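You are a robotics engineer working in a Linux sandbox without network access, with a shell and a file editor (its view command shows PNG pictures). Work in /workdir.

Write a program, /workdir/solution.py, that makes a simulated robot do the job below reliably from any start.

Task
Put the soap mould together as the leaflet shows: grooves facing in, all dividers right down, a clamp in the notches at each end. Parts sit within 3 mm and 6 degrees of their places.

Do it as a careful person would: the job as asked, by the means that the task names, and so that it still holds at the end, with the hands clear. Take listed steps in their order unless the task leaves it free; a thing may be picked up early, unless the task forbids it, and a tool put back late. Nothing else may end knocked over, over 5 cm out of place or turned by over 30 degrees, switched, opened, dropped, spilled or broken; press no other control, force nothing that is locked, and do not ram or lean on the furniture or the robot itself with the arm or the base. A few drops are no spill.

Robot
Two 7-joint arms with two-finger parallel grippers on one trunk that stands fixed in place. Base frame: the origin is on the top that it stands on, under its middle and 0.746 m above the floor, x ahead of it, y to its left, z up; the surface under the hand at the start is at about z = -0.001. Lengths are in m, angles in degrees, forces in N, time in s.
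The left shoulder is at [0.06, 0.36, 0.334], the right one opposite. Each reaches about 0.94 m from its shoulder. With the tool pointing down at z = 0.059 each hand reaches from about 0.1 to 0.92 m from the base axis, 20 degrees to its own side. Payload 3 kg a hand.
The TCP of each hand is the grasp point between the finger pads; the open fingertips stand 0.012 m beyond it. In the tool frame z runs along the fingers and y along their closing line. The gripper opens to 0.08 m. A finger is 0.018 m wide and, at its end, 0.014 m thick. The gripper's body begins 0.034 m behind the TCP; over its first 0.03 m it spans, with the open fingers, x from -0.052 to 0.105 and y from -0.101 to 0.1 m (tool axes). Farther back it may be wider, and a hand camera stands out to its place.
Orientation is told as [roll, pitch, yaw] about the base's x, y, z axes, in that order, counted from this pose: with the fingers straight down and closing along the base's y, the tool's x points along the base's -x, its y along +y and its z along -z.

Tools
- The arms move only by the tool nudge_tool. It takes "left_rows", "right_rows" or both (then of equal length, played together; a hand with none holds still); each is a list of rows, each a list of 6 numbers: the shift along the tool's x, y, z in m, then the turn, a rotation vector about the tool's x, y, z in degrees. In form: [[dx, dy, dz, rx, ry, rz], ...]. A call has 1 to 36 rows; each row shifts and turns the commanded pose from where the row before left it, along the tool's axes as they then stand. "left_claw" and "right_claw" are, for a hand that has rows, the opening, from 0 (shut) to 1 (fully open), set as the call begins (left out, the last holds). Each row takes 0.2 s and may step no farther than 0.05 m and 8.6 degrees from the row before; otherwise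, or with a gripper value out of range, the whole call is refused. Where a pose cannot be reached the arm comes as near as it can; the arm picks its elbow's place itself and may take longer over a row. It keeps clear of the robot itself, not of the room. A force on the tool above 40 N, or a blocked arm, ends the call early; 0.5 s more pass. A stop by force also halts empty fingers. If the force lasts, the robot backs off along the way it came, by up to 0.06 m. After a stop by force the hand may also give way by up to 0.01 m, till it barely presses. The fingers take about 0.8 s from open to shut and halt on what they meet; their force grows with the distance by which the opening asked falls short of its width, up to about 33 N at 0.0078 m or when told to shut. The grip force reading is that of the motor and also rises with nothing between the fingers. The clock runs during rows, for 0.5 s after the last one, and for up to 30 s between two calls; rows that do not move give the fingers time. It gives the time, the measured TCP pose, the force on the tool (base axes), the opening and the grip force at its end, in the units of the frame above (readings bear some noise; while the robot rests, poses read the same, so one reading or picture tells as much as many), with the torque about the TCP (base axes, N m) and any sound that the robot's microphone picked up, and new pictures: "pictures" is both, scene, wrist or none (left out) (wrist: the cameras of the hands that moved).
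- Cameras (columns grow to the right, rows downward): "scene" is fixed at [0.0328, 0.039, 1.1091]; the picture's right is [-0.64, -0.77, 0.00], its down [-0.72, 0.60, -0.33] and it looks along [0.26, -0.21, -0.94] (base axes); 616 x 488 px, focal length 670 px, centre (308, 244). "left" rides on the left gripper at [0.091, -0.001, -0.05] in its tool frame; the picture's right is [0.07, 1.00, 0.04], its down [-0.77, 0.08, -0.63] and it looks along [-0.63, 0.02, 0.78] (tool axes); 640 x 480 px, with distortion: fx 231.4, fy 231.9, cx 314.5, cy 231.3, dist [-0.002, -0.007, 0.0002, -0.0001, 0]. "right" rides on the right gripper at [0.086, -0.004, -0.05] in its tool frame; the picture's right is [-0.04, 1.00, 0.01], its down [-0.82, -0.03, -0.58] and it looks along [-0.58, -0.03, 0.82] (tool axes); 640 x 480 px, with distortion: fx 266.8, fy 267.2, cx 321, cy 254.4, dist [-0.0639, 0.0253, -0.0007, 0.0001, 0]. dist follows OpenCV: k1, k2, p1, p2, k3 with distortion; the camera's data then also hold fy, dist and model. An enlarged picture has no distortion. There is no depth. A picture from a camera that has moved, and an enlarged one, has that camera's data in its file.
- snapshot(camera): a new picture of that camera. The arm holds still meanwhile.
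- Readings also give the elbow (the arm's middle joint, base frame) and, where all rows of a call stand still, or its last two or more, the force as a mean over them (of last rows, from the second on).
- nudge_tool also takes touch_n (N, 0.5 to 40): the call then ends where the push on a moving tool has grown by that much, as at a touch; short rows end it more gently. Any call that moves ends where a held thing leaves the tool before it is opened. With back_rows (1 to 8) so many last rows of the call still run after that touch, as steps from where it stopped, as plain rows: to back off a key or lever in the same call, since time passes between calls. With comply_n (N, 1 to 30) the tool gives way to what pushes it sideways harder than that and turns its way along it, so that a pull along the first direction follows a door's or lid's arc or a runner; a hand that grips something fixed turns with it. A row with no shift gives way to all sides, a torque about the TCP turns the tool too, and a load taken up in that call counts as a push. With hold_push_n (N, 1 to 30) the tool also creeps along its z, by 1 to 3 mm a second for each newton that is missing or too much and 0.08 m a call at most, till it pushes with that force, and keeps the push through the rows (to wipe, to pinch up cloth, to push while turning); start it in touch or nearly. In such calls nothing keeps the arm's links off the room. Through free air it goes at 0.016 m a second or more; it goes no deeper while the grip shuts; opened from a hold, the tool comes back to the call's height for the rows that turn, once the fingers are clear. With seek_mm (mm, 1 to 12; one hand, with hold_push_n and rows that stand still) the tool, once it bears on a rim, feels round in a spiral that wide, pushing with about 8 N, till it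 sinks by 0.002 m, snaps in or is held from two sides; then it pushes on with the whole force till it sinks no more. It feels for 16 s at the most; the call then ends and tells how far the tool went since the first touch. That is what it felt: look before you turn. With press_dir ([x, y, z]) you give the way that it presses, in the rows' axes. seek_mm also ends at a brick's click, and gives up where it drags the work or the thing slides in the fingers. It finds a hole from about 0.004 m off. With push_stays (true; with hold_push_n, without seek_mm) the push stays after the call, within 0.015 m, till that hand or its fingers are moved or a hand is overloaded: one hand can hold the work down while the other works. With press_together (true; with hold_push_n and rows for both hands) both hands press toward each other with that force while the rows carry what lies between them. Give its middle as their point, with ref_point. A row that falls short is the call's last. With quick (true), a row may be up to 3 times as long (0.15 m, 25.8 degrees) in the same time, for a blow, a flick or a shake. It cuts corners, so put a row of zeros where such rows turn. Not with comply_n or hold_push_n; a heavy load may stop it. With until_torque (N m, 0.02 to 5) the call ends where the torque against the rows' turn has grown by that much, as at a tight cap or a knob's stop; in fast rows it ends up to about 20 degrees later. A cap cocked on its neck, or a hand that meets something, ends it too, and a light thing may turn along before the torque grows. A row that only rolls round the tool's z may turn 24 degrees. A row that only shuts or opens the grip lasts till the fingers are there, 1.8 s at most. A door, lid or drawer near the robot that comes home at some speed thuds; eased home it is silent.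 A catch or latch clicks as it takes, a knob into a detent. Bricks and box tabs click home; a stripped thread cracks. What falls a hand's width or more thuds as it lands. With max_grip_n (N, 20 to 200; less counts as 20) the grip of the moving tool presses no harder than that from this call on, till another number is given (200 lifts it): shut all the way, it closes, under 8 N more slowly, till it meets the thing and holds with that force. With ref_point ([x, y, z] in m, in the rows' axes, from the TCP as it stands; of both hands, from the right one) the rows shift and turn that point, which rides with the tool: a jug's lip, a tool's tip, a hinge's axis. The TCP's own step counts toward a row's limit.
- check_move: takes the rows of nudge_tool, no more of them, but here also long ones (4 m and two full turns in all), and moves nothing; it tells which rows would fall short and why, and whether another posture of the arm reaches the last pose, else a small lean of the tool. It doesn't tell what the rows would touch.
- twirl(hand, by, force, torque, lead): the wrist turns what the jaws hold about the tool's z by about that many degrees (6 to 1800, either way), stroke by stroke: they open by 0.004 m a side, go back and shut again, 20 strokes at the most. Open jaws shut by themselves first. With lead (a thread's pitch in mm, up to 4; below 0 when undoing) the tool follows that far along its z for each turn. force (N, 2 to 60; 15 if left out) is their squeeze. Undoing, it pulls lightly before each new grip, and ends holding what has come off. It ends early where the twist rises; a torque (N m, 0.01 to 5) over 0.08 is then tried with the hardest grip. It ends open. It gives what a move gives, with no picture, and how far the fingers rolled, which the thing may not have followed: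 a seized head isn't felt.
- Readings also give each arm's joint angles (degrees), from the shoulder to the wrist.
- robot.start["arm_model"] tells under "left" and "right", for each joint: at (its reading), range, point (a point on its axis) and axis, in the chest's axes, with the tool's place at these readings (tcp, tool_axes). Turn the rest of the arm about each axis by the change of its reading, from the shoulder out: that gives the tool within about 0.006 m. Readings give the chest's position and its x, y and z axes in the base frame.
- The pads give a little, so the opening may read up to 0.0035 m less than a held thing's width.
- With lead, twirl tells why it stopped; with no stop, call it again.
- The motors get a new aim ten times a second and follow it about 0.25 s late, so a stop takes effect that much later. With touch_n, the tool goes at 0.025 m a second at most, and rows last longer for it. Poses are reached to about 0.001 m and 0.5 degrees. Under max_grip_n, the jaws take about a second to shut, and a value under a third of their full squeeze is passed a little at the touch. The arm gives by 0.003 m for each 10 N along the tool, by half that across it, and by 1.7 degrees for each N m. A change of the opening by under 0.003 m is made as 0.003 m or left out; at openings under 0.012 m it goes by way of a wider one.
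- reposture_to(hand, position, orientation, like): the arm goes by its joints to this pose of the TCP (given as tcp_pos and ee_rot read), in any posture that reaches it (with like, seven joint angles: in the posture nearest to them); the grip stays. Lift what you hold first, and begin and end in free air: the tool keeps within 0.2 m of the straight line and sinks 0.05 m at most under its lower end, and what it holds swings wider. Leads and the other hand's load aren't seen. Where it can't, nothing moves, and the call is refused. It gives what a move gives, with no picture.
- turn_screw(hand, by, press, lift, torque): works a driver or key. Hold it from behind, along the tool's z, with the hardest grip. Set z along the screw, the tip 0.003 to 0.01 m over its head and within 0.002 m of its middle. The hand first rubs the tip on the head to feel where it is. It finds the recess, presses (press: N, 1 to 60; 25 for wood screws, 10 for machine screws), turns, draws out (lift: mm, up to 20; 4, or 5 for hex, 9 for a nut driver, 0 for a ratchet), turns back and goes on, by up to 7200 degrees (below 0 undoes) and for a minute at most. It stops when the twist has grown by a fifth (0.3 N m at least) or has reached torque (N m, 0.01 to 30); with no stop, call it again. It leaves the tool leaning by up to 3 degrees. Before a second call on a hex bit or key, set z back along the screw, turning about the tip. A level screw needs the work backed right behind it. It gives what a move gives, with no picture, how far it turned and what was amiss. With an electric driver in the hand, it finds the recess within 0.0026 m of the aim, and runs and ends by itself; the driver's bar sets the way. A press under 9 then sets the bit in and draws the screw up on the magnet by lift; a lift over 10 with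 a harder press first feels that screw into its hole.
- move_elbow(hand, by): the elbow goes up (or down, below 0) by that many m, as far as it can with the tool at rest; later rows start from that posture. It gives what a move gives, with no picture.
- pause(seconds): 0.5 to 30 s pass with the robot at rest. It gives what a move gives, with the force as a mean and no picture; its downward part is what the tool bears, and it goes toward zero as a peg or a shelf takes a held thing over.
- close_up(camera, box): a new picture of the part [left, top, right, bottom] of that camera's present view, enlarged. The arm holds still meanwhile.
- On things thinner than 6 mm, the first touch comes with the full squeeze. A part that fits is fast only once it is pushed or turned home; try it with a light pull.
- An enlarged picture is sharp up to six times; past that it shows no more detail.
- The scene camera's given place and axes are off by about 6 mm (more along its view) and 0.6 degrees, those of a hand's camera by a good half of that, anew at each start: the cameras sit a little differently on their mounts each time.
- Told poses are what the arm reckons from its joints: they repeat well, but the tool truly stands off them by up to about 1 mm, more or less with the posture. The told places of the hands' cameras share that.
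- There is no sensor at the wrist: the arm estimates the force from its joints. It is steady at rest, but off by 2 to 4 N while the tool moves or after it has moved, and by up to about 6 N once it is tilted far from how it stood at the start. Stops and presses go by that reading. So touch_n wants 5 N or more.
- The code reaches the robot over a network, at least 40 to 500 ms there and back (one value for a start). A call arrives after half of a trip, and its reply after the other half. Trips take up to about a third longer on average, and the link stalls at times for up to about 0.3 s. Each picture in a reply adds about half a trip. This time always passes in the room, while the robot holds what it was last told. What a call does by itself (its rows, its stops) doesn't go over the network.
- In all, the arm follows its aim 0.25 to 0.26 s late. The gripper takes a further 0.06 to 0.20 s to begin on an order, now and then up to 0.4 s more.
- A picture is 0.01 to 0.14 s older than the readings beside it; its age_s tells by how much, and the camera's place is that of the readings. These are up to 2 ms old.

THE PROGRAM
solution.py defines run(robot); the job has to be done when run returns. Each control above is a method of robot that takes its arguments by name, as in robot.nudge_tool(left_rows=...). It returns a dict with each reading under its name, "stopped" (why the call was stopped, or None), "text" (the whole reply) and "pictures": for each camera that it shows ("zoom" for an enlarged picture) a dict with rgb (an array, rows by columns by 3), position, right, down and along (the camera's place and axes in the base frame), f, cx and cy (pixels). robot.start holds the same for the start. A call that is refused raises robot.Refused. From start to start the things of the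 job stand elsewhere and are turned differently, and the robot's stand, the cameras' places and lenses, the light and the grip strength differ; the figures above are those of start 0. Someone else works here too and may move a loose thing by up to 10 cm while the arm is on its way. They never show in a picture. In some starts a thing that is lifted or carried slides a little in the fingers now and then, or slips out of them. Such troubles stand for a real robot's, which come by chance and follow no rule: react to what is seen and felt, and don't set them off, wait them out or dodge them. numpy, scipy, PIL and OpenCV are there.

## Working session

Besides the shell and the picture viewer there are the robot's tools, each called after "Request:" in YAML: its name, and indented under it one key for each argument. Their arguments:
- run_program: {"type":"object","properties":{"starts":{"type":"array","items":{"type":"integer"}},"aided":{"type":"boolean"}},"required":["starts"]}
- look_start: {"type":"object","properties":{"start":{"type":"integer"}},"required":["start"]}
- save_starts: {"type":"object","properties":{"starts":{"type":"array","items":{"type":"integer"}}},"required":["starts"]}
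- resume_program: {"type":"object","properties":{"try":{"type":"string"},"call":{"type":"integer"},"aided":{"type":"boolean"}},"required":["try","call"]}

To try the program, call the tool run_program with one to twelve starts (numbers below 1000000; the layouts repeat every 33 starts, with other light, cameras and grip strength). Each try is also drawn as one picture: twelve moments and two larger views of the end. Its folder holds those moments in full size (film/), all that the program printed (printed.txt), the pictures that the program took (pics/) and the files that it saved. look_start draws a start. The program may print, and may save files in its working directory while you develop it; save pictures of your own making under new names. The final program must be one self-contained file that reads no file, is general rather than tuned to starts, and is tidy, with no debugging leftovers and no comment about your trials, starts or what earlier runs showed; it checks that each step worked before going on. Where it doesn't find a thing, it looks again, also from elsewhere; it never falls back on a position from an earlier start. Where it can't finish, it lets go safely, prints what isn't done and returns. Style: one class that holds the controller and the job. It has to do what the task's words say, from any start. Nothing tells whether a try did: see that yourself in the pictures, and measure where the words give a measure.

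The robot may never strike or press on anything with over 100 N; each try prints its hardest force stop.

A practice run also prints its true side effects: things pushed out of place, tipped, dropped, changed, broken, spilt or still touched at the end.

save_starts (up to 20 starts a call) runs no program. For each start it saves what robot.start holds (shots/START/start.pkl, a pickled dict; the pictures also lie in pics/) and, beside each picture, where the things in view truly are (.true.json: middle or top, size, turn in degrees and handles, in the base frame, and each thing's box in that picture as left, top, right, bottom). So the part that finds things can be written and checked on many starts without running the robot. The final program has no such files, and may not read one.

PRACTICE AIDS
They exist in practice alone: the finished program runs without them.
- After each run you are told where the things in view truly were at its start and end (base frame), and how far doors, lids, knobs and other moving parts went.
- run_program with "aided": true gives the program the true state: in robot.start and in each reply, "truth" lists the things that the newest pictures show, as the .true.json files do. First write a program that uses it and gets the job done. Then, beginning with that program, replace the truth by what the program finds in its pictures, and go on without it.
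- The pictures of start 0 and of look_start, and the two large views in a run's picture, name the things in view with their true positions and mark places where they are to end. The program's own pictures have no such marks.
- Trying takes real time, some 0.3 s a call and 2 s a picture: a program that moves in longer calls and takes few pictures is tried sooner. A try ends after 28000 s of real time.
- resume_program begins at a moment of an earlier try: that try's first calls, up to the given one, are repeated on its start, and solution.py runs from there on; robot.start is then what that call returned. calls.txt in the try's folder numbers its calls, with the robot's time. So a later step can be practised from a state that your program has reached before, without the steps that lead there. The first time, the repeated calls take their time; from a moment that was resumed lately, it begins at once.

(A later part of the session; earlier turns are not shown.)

```bash
cd /workdir && ./mk.sh && wc -l solution.py src/*.py && cat mk.sh && cat src/a_head.py
```

```text
1691 solution.py
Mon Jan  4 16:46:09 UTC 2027
  1691 solution.py
   318 src/a_head.py
   211 src/b_motion.py
    77 src/c_see.py
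   193 src/d_fit.py
   220 src/e_find.py
   270 src/f_take.py
   175 src/g_put.py
   158 src/h_job.py
    69 src/x_dbg.py
  3382 total
#!/bin/bash
cd /workdir
if [ "$1" = final ]; then cat src/[a-w]_*.py | grep -v '#DBG' > solution.py; else cat src/[a-x]_*.py > solution.py; fi
python -c "import ast;ast.parse(open('solution.py').read())"; wc -l solution.py; date
"""Assembles the soap mould with two arms.

Every thing is a box with box-shaped cuts.  The hand cameras find the things from 3-D line
segments and track them by fitting their edges.  One hand carries a part while the other
watches from the side, so that the part is lined up with its grooves before it goes down.

A part's x runs along its length, y through its thickness (grooves on +y) and z up.
"""
import itertools
from types import SimpleNamespace as Record

import cv2
import numpy as np
from numpy.linalg import inv, norm
from scipy.ndimage import gaussian_filter1d
from scipy.spatial.transform import Rotation

MM = 0.001
HANDS = ("left", "right")
OTHER = {"left": "right", "right": "left"}
SIDE = {"left": 1, "right": -1}

# The arms.
JOINT_RANGE = np.array([[-164, 164], [-99, 99], [-164, 164], [6, 174], [-164, 164], [-33, 179], [-209, 119]], float)
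JOINT_SIGN = {"left": np.array([-1, 1, -1, 1, -1, 1, -1.0]), "right": np.ones(7)}
SHOULDER = {hand: np.array([0.06, 0.36 * SIDE[hand], 0.334]) for hand in HANDS}
UPPER_ARM = np.array([0.0825, 0, 0.316])
FOREARM = np.array([-0.0825, 0, 0.384])
WRIST = np.array([-0.088, 0, 0.207])
PARKED = np.array([-1, -36, -34, 146, -21, 66, -21.0])
CAMERA_POLE = [((-0.02, 0, 0.05), (0.093, 0.03, 0.057)), ((0, 0, 0.03), (0.055, 0.055, 0.04)),
               ((-0.08, 0, 0.6), (0.102, 0.025, 0.6))]
# The arms keep to the table, which ends this far behind the leaflet.
TABLE_END = 0.19
TOOL_DOWN = np.diag([-1.0, 1, -1, 1])
FULL_OPENING = 0.08
FINGERTIP = 0.012

# The things, in mm before their common scale is measured: size, then (middle, size) of each cut.
THROUGH = 999
BEVEL = 0.5
SLOT_Y, SLOT_DEPTH = 67.5, 8
CROSS_X, END_X, CLAMP_X = 47.5, 97.5, 118
GROOVE_DEPTH, NOTCH_DEPTH, CLAMP_LEG = 4, 6, 16
RIM, SLIT = 42, 26
DESIGN = {
    "base": ((290, 176, 20), [((0, y, 10), (272, 13, 2 * SLOT_DEPTH)) for y in (-SLOT_Y, SLOT_Y)]),
    "long wall": ((270, 12, 50),
                  [((x, 6, 0), (4.2, 2 * GROOVE_DEPTH, THROUGH)) for x in (-CROSS_X, 0, CROSS_X)]
                  + [((x, 6, 0), (11.4, 2 * GROOVE_DEPTH, THROUGH)) for x in (-END_X, END_X)]
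                  + [((x, 0, 25), (17.2, THROUGH, 2 * NOTCH_DEPTH)) for x in (-CLAMP_X, CLAMP_X)]),
    "end wall": ((130, 10, 42), [((0, 5, 0), (4.2, 2 * GROOVE_DEPTH, THROUGH))]),
    "long divider": ((192, 3, 52), [((x, 0, 26), (4.2, THROUGH, 53)) for x in (-CROSS_X, 0, CROSS_X)]),
    "cross divider": ((130, 3, 52), [((0, 0, -26), (4.2, THROUGH, 53))]),
    "clamp": ((158, 16, 28), [((0, 0, -14), (148, THROUGH, 2 * CLAMP_LEG))]),
    "leaflet": ((420, 4, 297), []),
}
COUNT = {"long wall": 2, "end wall": 2, "long divider": 1, "cross divider": 3, "clamp": 2}
# The board that the job stands on, and the pairs of pegs on it: their height (m) and place (in half lengths of a part).
BOARD_THICKNESS, PEG_HEIGHT, PEG_X = 0.011, 0.011, 0.6
RACKED = ("long wall", "end wall", "long divider", "cross divider")
# Where along its length a part may be gripped.
GRIP_X = {"long wall": (0, 25, 50, 72), "end wall": (0, 20, 38), "long divider": (0, 24, 48, 68),
          "cross divider": (20, 30, 42), "clamp": (0, 22, 42, 56)}
# As a part goes in: how far its first end leads, and how far that end keeps from its wall at first.
ENTRY = {"long wall": (6, 0.5), "end wall": (6, 1.5), "long divider": (6, 1.5), "cross divider": (3, 0), "clamp": (12, -1.5)}
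# A part that stands this high (m) in its seat is not yet right down.
HIGH = 0.0015
# What passing a part to the other hand adds to the cost of a plan.
PASS_COST = 8
MOST_STEPS, MOST_MISHAPS = 120, 25
# The range of (red - blue) / (red + blue) of each thing.
TINT = {"base": (0.05, 1), "long wall": (0.18, 1), "end wall": (0.18, 1), "long divider": (-1, -0.08),
        "cross divider": (-0.15, 0.3), "clamp": (-0.2, 0.3), "leaflet": (-1, 1)}


def turn(axis, angle):
    """Rotation matrices about a coordinate axis, by angles in radians."""
    angle = np.asarray(angle, float)
    matrix = np.zeros(angle.shape + (3, 3))
    i, j = (axis + 1) % 3, (axis + 2) % 3
    matrix[..., axis, axis] = 1
    matrix[..., i, i] = matrix[..., j, j] = np.cos(angle)
    matrix[..., j, i] = np.sin(angle)
    matrix[..., i, j] = -np.sin(angle)
    return matrix


def frame(position, axes=np.eye(3)):
    position = np.asarray(position, float)
    matrix = np.zeros(position.shape[:-1] + (4, 4))
    matrix[..., :3, :3], matrix[..., :3, 3], matrix[..., 3, 3] = axes, position, 1
    return matrix


def pose(x=0.0, y=0.0, z=0.0, roll=0.0, pitch=0.0, yaw=0.0):
    return frame((x, y, z), Rotation.from_euler("xyz", (roll, pitch, yaw), degrees=True).as_matrix())


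def twist(vector):
    return frame(vector[:3], Rotation.from_rotvec(vector[3:]).as_matrix())


def untwist(matrix):
    return np.r_[matrix[:3, 3], Rotation.from_matrix(matrix[:3, :3]).as_rotvec()]


def gap(a, b):
    """Distance and angle (degrees) between two poses."""
    step = untwist(inv(a) @ b)
    return norm(step[:3]), np.degrees(norm(step[3:]))


def heading(place):
    return np.degrees(np.arctan2(place[1, 0], place[0, 0]))


def skew(angle):
    """How far an angle is from the nearest quarter turn."""
    return (angle + 45) % 90 - 45


def carry(matrix, points):
    """Points moved by one pose, or by each of several."""
    shift = matrix[:3, 3] if matrix.ndim == 2 else matrix[..., None, :3, 3]
    return np.asarray(points, float) @ np.swapaxes(matrix[..., :3, :3], -1, -2) + shift


def unit(vectors):
    return vectors / (norm(vectors, axis=-1, keepdims=True) + 1e-12)


def grid(*values):
    return np.array(list(itertools.product(*values)), float)


def slack(shift, angle):
    """Standard deviations of a pose, from mm and degrees."""
    return np.r_[np.broadcast_to(shift, 3) * MM, np.radians(np.broadcast_to(angle, 3))]


def box_distance(points, place, half):
    over = np.moveaxis(abs(carry(inv(place), points)) - half, -1, 0).copy()
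    return norm(np.maximum(over, 0), axis=0) + np.minimum(over.max(0), 0)


def arm_shape(hand, joints):
    """Tool poses, and centres and radii of balls that cover the arm from its foot to its wrist."""
    angles = np.radians(np.atleast_2d(joints)) * JOINT_SIGN[hand]
    axes = [turn(2, 0 * angles[:, 0])]
    for i in range(7):
        axes.append(axes[-1] @ turn(2 - i % 2, angles[:, i]))
    shoulder = SHOULDER[hand]
    elbow = shoulder + axes[3] @ UPPER_ARM
    wrist = elbow + axes[4] @ FOREARM
    balls = [(shoulder, 0, -30, 0, -310, 105), (shoulder, 0, 0, 0, -190, 70), (shoulder, 1, 0, -20, -100, 75),
             (shoulder, 1, 0, -65, 0, 68), (shoulder, 1, 0, 65, 0, 68), (shoulder, 2, 0, 20, 100, 72),
             (shoulder, 3, 0, 0, 200, 65), (elbow, 3, 0, 50, 0, 68), (elbow, 3, 0, -50, 0, 68),
             (elbow, 4, -75, 0, 85, 65), (wrist, 5, 0, 0, -210, 62), (wrist, 5, 0, -55, -120, 50),
             (wrist, 5, 0, -75, 0, 62), (wrist, 5, 0, 0, 0, 58), (wrist, 6, -88, 0, -35, 55),
             (wrist, 6, -88, 0, 25, 52)]
    centres = np.stack([origin + axes[i] @ (x, y * SIDE[hand], z) * MM for origin, i, x, y, z, _ in balls], 1)
    return frame(wrist + axes[6] @ WRIST, axes[7]), centres, np.array([ball[-1] for ball in balls]) * MM


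def hand_shape(opening, fine=False):
    """Balls (x, y, z, radius) that cover the gripper and its camera, in the tool frame."""
    inner = opening / MM / 2
    balls = [grid([0], np.linspace(-78, 78, 7), [-61, -85], [29]), grid([0], [-94, 94], [-46], [12]),
             [(0, 0, -130, 48), (-42, -42, -128, 32), (-42, 42, -128, 32), (96, 0, -58, 24), (55, 0, -80, 14)]]
    if fine:
        for z in np.arange(11, -36, -4.0):
            outer = inner + 13 + min(12, 0.3 * (11 - z))
            across = np.linspace(inner + 1, outer, 4)
            balls.append(grid([-8, -4, 0, 4, 8], np.r_[across, -across], [z], [1]))
    else:
        balls += [grid([0], [-inner - 8, inner + 8], [1], [14]), grid([0], [-inner - 13, inner + 13], [-20], [16])]
    return np.vstack(balls) * MM


def solve_arm(hand, tool):
    """All joint angles that put the tool at a pose, the last joint taken in steps."""
    q7 = np.radians(np.arange(*JOINT_RANGE[6], 2.0)) * JOINT_SIGN[hand][6]
    axes6 = tool[:3, :3] @ turn(2, -q7)
    reach = tool[:3, 3] - axes6 @ WRIST - SHOULDER[hand]
    a, b = norm(UPPER_ARM), norm(FOREARM)
    found = []
    with np.errstate(invalid="ignore"):
        q4 = (np.arccos(((reach ** 2).sum(1) - a * a - b * b) / (2 * a * b))
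              + np.arctan2(UPPER_ARM[0], UPPER_ARM[2]) - np.arctan2(FOREARM[0], FOREARM[2]))
        reach4 = turn(1, -q4) @ UPPER_ARM + FOREARM
        reach6 = np.einsum("nji,nj->ni", axes6, reach)
        bend = np.arccos(reach4[:, 2] / np.hypot(reach6[:, 0], reach6[:, 2]))
        for branch in (1, -1):
            q6 = branch * bend - np.arctan2(reach6[:, 0], reach6[:, 2])
            reach5 = np.einsum("nij,nj->ni", turn(1, q6), reach6)
            q5 = np.pi * (reach4[:, 0] < 0) - np.arctan2(reach5[:, 1], reach5[:, 0])
            axes3 = axes6 @ turn(1, -q6) @ turn(2, -q5) @ turn(1, -q4)
            for way in (1, -1):
                q = np.c_[np.arctan2(way * axes3[:, 1, 2], way * axes3[:, 0, 2]), way * np.arccos(axes3[:, 2, 2]),
                          np.arctan2(way * axes3[:, 2, 1], -way * axes3[:, 2, 0]), q4, q5, q6]
                found.append(np.degrees(np.c_[(q + np.pi) % (2 * np.pi) - np.pi, q7]) * JOINT_SIGN[hand])
        joints = np.vstack(found)
        twists = abs(joints[:, ::2].T)
        return joints[(joint_room(joints) > 1.5) & (twists[0] + twists[1] < 185) & (twists[1] < 120) & (twists[2] < 145)]


def adjust_arm(hand, joints, tool):
    """The joint angles near given ones that put the tool at a pose, as a list of one or none."""
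    for _ in range(16):
        tools = arm_shape(hand, joints + np.eye(8, 7, -1) * 0.01)[0]
        miss = untwist(inv(tools[0]) @ tool)
        if norm(miss) < 1e-4:
            return joints[None]
        change = inv(tools[0]) @ tools[1:] / 0.01
        slopes = np.c_[change[:, :3, 3], change[:, (2, 0, 1), (1, 2, 0)]].T
        free = np.ones(7)
        for _ in range(2):
            step = np.linalg.pinv(slopes * free, 1e-3) @ miss
            wish = joints + step / max(1, abs(step).max() / 15)
            allowed = wish.clip(JOINT_RANGE[:, 0] + 1, JOINT_RANGE[:, 1] - 1)
            free = wish == allowed
        joints = allowed
    return np.zeros((0, 7))


def joint_room(joints):
    return np.minimum(joints - JOINT_RANGE[:, 0], JOINT_RANGE[:, 1] - joints).min(-1)


def solid(size, cuts, piece=10):
    """A box less its cuts: the boxes, and its edges in short pieces with the normals of their two faces."""
    half = np.array(size) / 2
    cuts = np.array(cuts, float).reshape(-1, 2, 3)
    low, high = cuts[:, 0] - cuts[:, 1] / 2, cuts[:, 0] + cuts[:, 1] / 2
    planes = [np.unique(np.clip(np.r_[low[:, a], high[:, a], -half[a], half[a]], -half[a], half[a])) for a in range(3)]
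    cells = np.stack(np.meshgrid(*[(p[1:] + p[:-1]) / 2 for p in planes], indexing="ij"), -1)[..., None, :]
    filled = np.pad(~((cells > low) & (cells < high)).all(-1).any(-1), 1)
    pieces, eye = [], np.eye(3)
    for a, b, c in ((0, 1, 2), (1, 2, 0), (2, 0, 1)):
        along = filled.transpose(a, b, c)[1:-1]
        for j, k in itertools.product(range(len(planes[b])), range(len(planes[c]))):
            last = 0
            for around, stretch in itertools.groupby(tuple(x.ravel()) for x in along[:, j:j + 2, k:k + 2]):
                first, last = last, last + len(list(stretch))
                around = np.reshape(around, (2, 2)).astype(int)
                if around.sum() % 2:
                    start, end = planes[a][first] + 0.7, planes[a][last] - 0.7
                    marks = np.linspace(start, end, int(np.ceil((end - start) / piece)) + 1)
                    pieces += [np.r_[eye[a] * (u + v) / 2 + eye[b] * planes[b][j] + eye[c] * planes[c][k],
                                     eye[a] * (v - u) / 2, eye[b] * (around[0].sum() - around[1].sum()),
                                     eye[c] * (around[:, 0].sum() - around[:, 1].sum()), around.sum() == 1]
                               for u, v in zip(marks, marks[1:])]
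    pieces = np.array(pieces)
    return Record(half=half * MM, low=np.r_[[-half], low] * MM, high=np.r_[[half], high] * MM,
                  middle=pieces[:, :3] * MM, arm=pieces[:, 3:6] * MM, face1=pieces[:, 6:9], face2=pieces[:, 9:12],
                  convex=pieces[:, 12] > 0)


def crosses(points, eye, place, low, high):
    """Whether the lines from points to an eye pass through the first box, other than within a later one."""
    back = inv(place)
    start = carry(back, points).T.copy()[:, None]
    way = carry(back, eye)[:, None, None] - start + 1e-12
    a, b = (low.T[..., None] - start) / way, (high.T[..., None] - start) / way
    enter, leave = np.minimum(a, b).max(0, initial=0), np.maximum(a, b).min(0, initial=1)
    return (enter[0] < leave[0]) & ~((enter[1:] <= enter[0] + 1e-9) & (leave[1:] >= leave[0] - 1e-9)).any(0)


def link(local, parent=None, **more):
    """A pose to be estimated, which may ride on another."""
    return Record(key=object(), local=local, parent=parent, **more)


def where(node):
    return node.local if node.parent is None else where(node.parent) @ node.local


def lineage(node):
    return [] if node is None else [node] + lineage(node.parent)


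def hang(node, parent, place=None):
    """Lets a node ride on another parent, at its present or a given place."""
    place = where(node) if place is None else place
    node.local, node.parent = place if parent is None else inv(where(parent)) @ place, parent


class MouldAssembler:
    """The controller of both arms and the job.  A step that fails raises RuntimeError."""

    def __init__(self, robot):
        self.robot = robot
        self.reading = robot.start
        self.random = np.random.default_rng(0)
        self.lens = {hand: robot.start["pictures"][hand] for hand in HANDS}
        self.told_mount = {hand: inv(self.told(hand)) @ self.camera_of(self.lens[hand]) for hand in HANDS}
        self.mount = {hand: link(self.told_mount[hand], slack=slack(3.5, 0.5)) for hand in HANDS}
        self.tool = {hand: link(self.told(hand), told=self.told(hand), slack=slack(0.5, 0.12)) for hand in HANDS}
        self.held = dict.fromkeys(HANDS)
        self.things = []
        self.base = None
        self.seats = []
        self.leads = []
        self.snags = []
        self.rack_heading = 0
        self.at_work = []
        self.steps = 0
        self.table = 0.005
        self.bench = pose(0.55)
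        self.set_scale(0.97)

    def set_scale(self, scale):
        self.scale = scale
        self.shapes = {kind: solid(size, cuts, 25) if kind == "leaflet"
                       else solid(np.array(size) * scale, np.array(cuts) * scale, 10 * scale)
                       for kind, (size, cuts) in DESIGN.items()}
```

```bash
cd /workdir && cat src/b_motion.py
```

```text
    # ---------------------------------------------------------------- moving

    def told(self, hand):
        return pose(*self.reading[hand + "_tcp_pos"], *self.reading[hand + "_ee_rot"]) @ TOOL_DOWN

    def joints(self, hand):
        return np.array(self.reading[hand + "_joint angles"], float)

    def opening(self, hand):
        return self.reading[hand + "_gripper_width"]

    def force(self, hand):
        return np.array(self.reading[hand + "_ft_force"], float)

    def note_tool(self, hand, told):
        """Starts a new estimate of the tool's pose; over a short way the arm's error stays what it was."""
        last = self.tool[hand]
        distance, angle = gap(last.told, told)
        error = inv(last.told) @ last.local if distance < 0.04 and angle < 8 else np.eye(4)
        self.tool[hand] = link(told @ error, told=told, slack=last.slack)
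        if self.held[hand]:
            self.held[hand].parent = self.tool[hand]

    def glide(self, hand, *targets, step=0.025, rest=0, opening=None, **options):
        """Moves the tool along straight lines through poses; tells whether it got there unstopped."""
        rows, here = [], self.told(hand)
        for target in targets:
            distance, angle = gap(here, target)
            count = int(max(1, np.ceil(distance / step), np.ceil(angle / min(7, 500 * step))))
            whole = untwist(inv(here) @ target)
            for i in range(count):
                row = untwist(inv(twist(whole * i / count)) @ twist(whole * (i + 1) / count))
                rows.append(np.r_[row[:3], np.degrees(row[3:])].tolist())
            here = target
        rows += [[0.0] * 6] * rest
        if opening is not None:
            options[hand + "_claw"] = float(np.clip(opening / FULL_OPENING, 0, 1))
        for first in range(0, len(rows), 36):
            self.reading = self.robot.nudge_tool(**{hand + "_rows": rows[first:first + 36]}, **options)
            if self.reading["stopped"]:
                break
        self.note_tool(hand, self.told(hand))
        self.check_load(hand)
        distance, angle = gap(self.told(hand), here)
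        DS.miss = inv(here) @ self.told(hand)  #DBG
        return not self.reading["stopped"] and distance < 0.005 and angle < 3

    def balls(self, hand, joints):
        """Centres and radii of the balls of an arm, its hand and its load."""
        tools, centres, radii = arm_shape(hand, joints)
        extra, load = hand_shape(self.opening(hand)), self.held[hand]
        if load:
            half = self.shapes[load.kind].half - 0.006
            points = grid(np.linspace(-half[0], half[0], int(half[0] / 0.01) + 2), [0], [-half[2], 0, half[2]])
            extra = np.r_[extra, np.c_[carry(load.local, points), np.full(len(points), 0.012)]]
        return np.concatenate([centres, carry(tools, extra[:, :3])], 1), np.r_[radii, extra[:, 3]]

    def room_around(self, points, without=()):
        """Distance of points from the table, its far end, the camera pole and all known things."""
        room = np.minimum(points[..., 2] - self.table, TABLE_END - carry(inv(self.bench), points)[..., 0])
        for middle, half in CAMERA_POLE:
            room = np.minimum(room, box_distance(points, frame(middle), half))
        for thing in self.things:
            if thing not in without and thing not in self.held.values():
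                half, place = self.shapes[thing.kind].half, where(thing)
                room = np.minimum(room, box_distance(points, place, half))
        return room

    def clearance(self, hand, joints, other=None):
        """For each posture, how far the arm stays from the room, and from itself and the other arm.

        The other arm is taken where it is, or in each of the given postures.
        """
        centres, radii = self.balls(hand, joints)
        room = (self.room_around(centres[:, 5:]) - radii[5:]).min(1)
        own = np.minimum(*[(norm(centres[:, far:, None] - centres[:, None, :near], axis=-1)
                            - radii[far:, None] - radii[:near]).min((1, 2)) for far, near in ((10, 6), (16, 7))])
        theirs, sizes = self.balls(OTHER[hand], self.joints(OTHER[hand]) if other is None else other)
        for each in theirs:
            apart = norm(centres[:, 5:, None] - each, axis=-1) - radii[5:, None] - sizes
            own = np.minimum(own, apart.min((1, 2)))
        return np.c_[room, own]

    def postures(self, hand, tool, near=None, other=PARKED, room=(0.01, 0.02)):
        """Some postures with enough clearance for a tool pose, the easiest first; or the nearest to a given one."""
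        if near is None:
            joints = solve_arm(hand, tool)
            cost = (abs(joints[:, 2]) + 0.3 * abs(joints[:, 4]) + 0.1 * abs(joints[:, 0])
                    - 6 * np.minimum(joint_room(joints), 14))
            joints = joints[np.argsort(cost)[[i * (i + 1) for i in range(10) if i * (i + 1) < len(cost)]]]
        else:
            joints = adjust_arm(hand, near, tool)
        return joints[(self.clearance(hand, joints, other) >= room).all(1)] if len(joints) else joints

    def posture(self, *args, **options):
        return next(iter(self.postures(*args, **options)), None)

    def overhang(self, hand, joints):
        """How far postures take a held part beyond the middle of the table, where it would be safe to fall."""
        places = arm_shape(hand, joints)[0][:, :3, 3]
        return box_distance(places, self.bench @ pose(-0.22), (0.2, 0.42, 0.42)).max(initial=0) if self.held[hand] else 0

    def legs(self, hand, start, goal, is_free):
        """The straight way between two postures in legs that the arm accepts, or None if it isn't free."""
        way = np.linspace(start, goal, int(abs(goal - start)[:4].sum() / 3 + abs(goal - start)[4:].sum() / 8) + 3)
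        if not is_free(way):
            return None
        track = arm_shape(hand, way)[0][:, :3, 3]
        stray = norm(track - np.linspace(track[0], track[-1], len(track)), axis=1).max()
        sink = min(track[0, 2], track[-1, 2]) - track[:, 2].min()
        count = int(np.ceil(np.sqrt(max(stray / 0.12, sink / 0.025, 0.5))))
        return list(np.linspace(start, goal, count + 1)[1:])

    def route(self, hand, goal, detour):
        """Postures that lead to a goal clear of everything, by way of raised ones where needed."""
        start = self.joints(hand)
        at_ends = self.clearance(hand, [start, goal]) - 0.003

        def needed(way):
            from_ends = abs(way[:, None] - [start, goal]).max(2, keepdims=True)
            return np.minimum((0.025, 0.045), (at_ends + from_ends * (0.001, 0.0002)).min(1))

        def is_free(way):
            return (self.overhang(hand, way) < self.overhang(hand, [start, goal]) + 0.03 + 0.002 * attempt
                    and (self.clearance(hand, way) >= needed(way)).all())

        for attempt in range(detour, 50):
            stops = [start]
            for share in ([], [0.5], [0], [1], [0, 1], [0, 0.5, 1])[attempt if attempt < 6 else 1 + attempt % 5]:
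                between = start + share * (goal - start)
                shift = [0, 0, 0.08] + self.random.normal(size=3) * min(0.1, 0.003 * attempt)
                shift[2] = abs(shift[2])
                stops.append(self.posture(hand, frame(shift) @ arm_shape(hand, between)[0][0], between,
                                          None, needed(between[None])))
            stops = [stop for stop in stops if stop is not None] + [goal]
            way = []
            for a, b in zip(stops, stops[1:]):
                legs = self.legs(hand, a, b, is_free)
                if legs is None:
                    break
                way += legs
            else:
                return way
        return None

    def follow(self, hand, way, halvings=3):
        """Takes the arm through postures and tells whether it arrived.

        A leg that is refused is halved, and at last taken by rows.
        """
        for joints in way:
            (tool,), (centres,), _ = arm_shape(hand, joints)
            angles = Rotation.from_matrix((tool @ TOOL_DOWN)[:3, :3]).as_euler("xyz", degrees=True)
            try:
                self.reading = self.robot.reposture_to(hand=hand, position=tool[:3, 3].tolist(),
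                                                       orientation=angles.tolist(), like=joints.tolist())
                self.note_tool(hand, self.told(hand))
                self.check_load(hand)
            except self.robot.Refused:
                if halvings:
                    self.follow(hand, [(self.joints(hand) + joints) / 2, joints], halvings - 1)
                else:
                    self.glide(hand, tool)
            if self.reading["stopped"]:
                raise RuntimeError(f"the {hand} arm has met something")
            distance, angle = gap(self.told(hand), tool)
            if distance > 0.01 or angle > 5 or abs(arm_shape(hand, self.joints(hand))[1] - centres).max() > 0.08:
                return False
        return True

    def resting(self, hand):
        """A posture out of the other arm's way; a held part stays over the table."""
        for yaw in (0, 45, -45, 90, -90) if self.held[hand] else ():
            joints = self.posture(hand, self.bench @ pose(-0.16, 0.38 * SIDE[hand], self.table + 0.24, yaw=yaw) @ TOOL_DOWN,
                                  room=(0.03, 0.05))
            if joints is not None:
                return joints
        return PARKED

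    def try_travel(self, hand, goal, may_shoo=True):
        """Takes the arm to a posture through free air; the other arm gives way if it must and may."""
        if abs(self.joints(hand) - goal).max() < 2:
            return True
        if self.clearance(hand, goal)[0, 1] > (0.05 if may_shoo else 0):
            for detour in (0, 6):
                way = self.route(hand, goal, detour)
                if way and self.follow(hand, way):
                    return True
        return may_shoo and self.retire(OTHER[hand], False) and self.try_travel(hand, goal, False)

    def retire(self, hand, may_shoo=True):
        return self.try_travel(hand, self.resting(hand), may_shoo)

    def travel(self, hand, goal, may_shoo=True):
        if not self.try_travel(hand, goal, may_shoo) and not (
                self.retire(hand, may_shoo) and self.try_travel(hand, goal, may_shoo)):
            raise RuntimeError(f"the {hand} arm finds no way")

    def rise(self, hand, height):
        """Takes the tool straight up, to a height over the table if it is lower."""
        lack = self.table + height - self.told(hand)[2, 3]
        if lack > 0.002:
            self.glide(hand, pose(z=lack) @ self.told(hand), step=0.01)

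    def check_load(self, hand):
        part = self.held[hand]
        if part and self.opening(hand) < 0.4 * part.width:
            self.held[hand] = None
            self.forget(part)
            raise RuntimeError(f"the {part.kind} has slipped out of the fingers")
```

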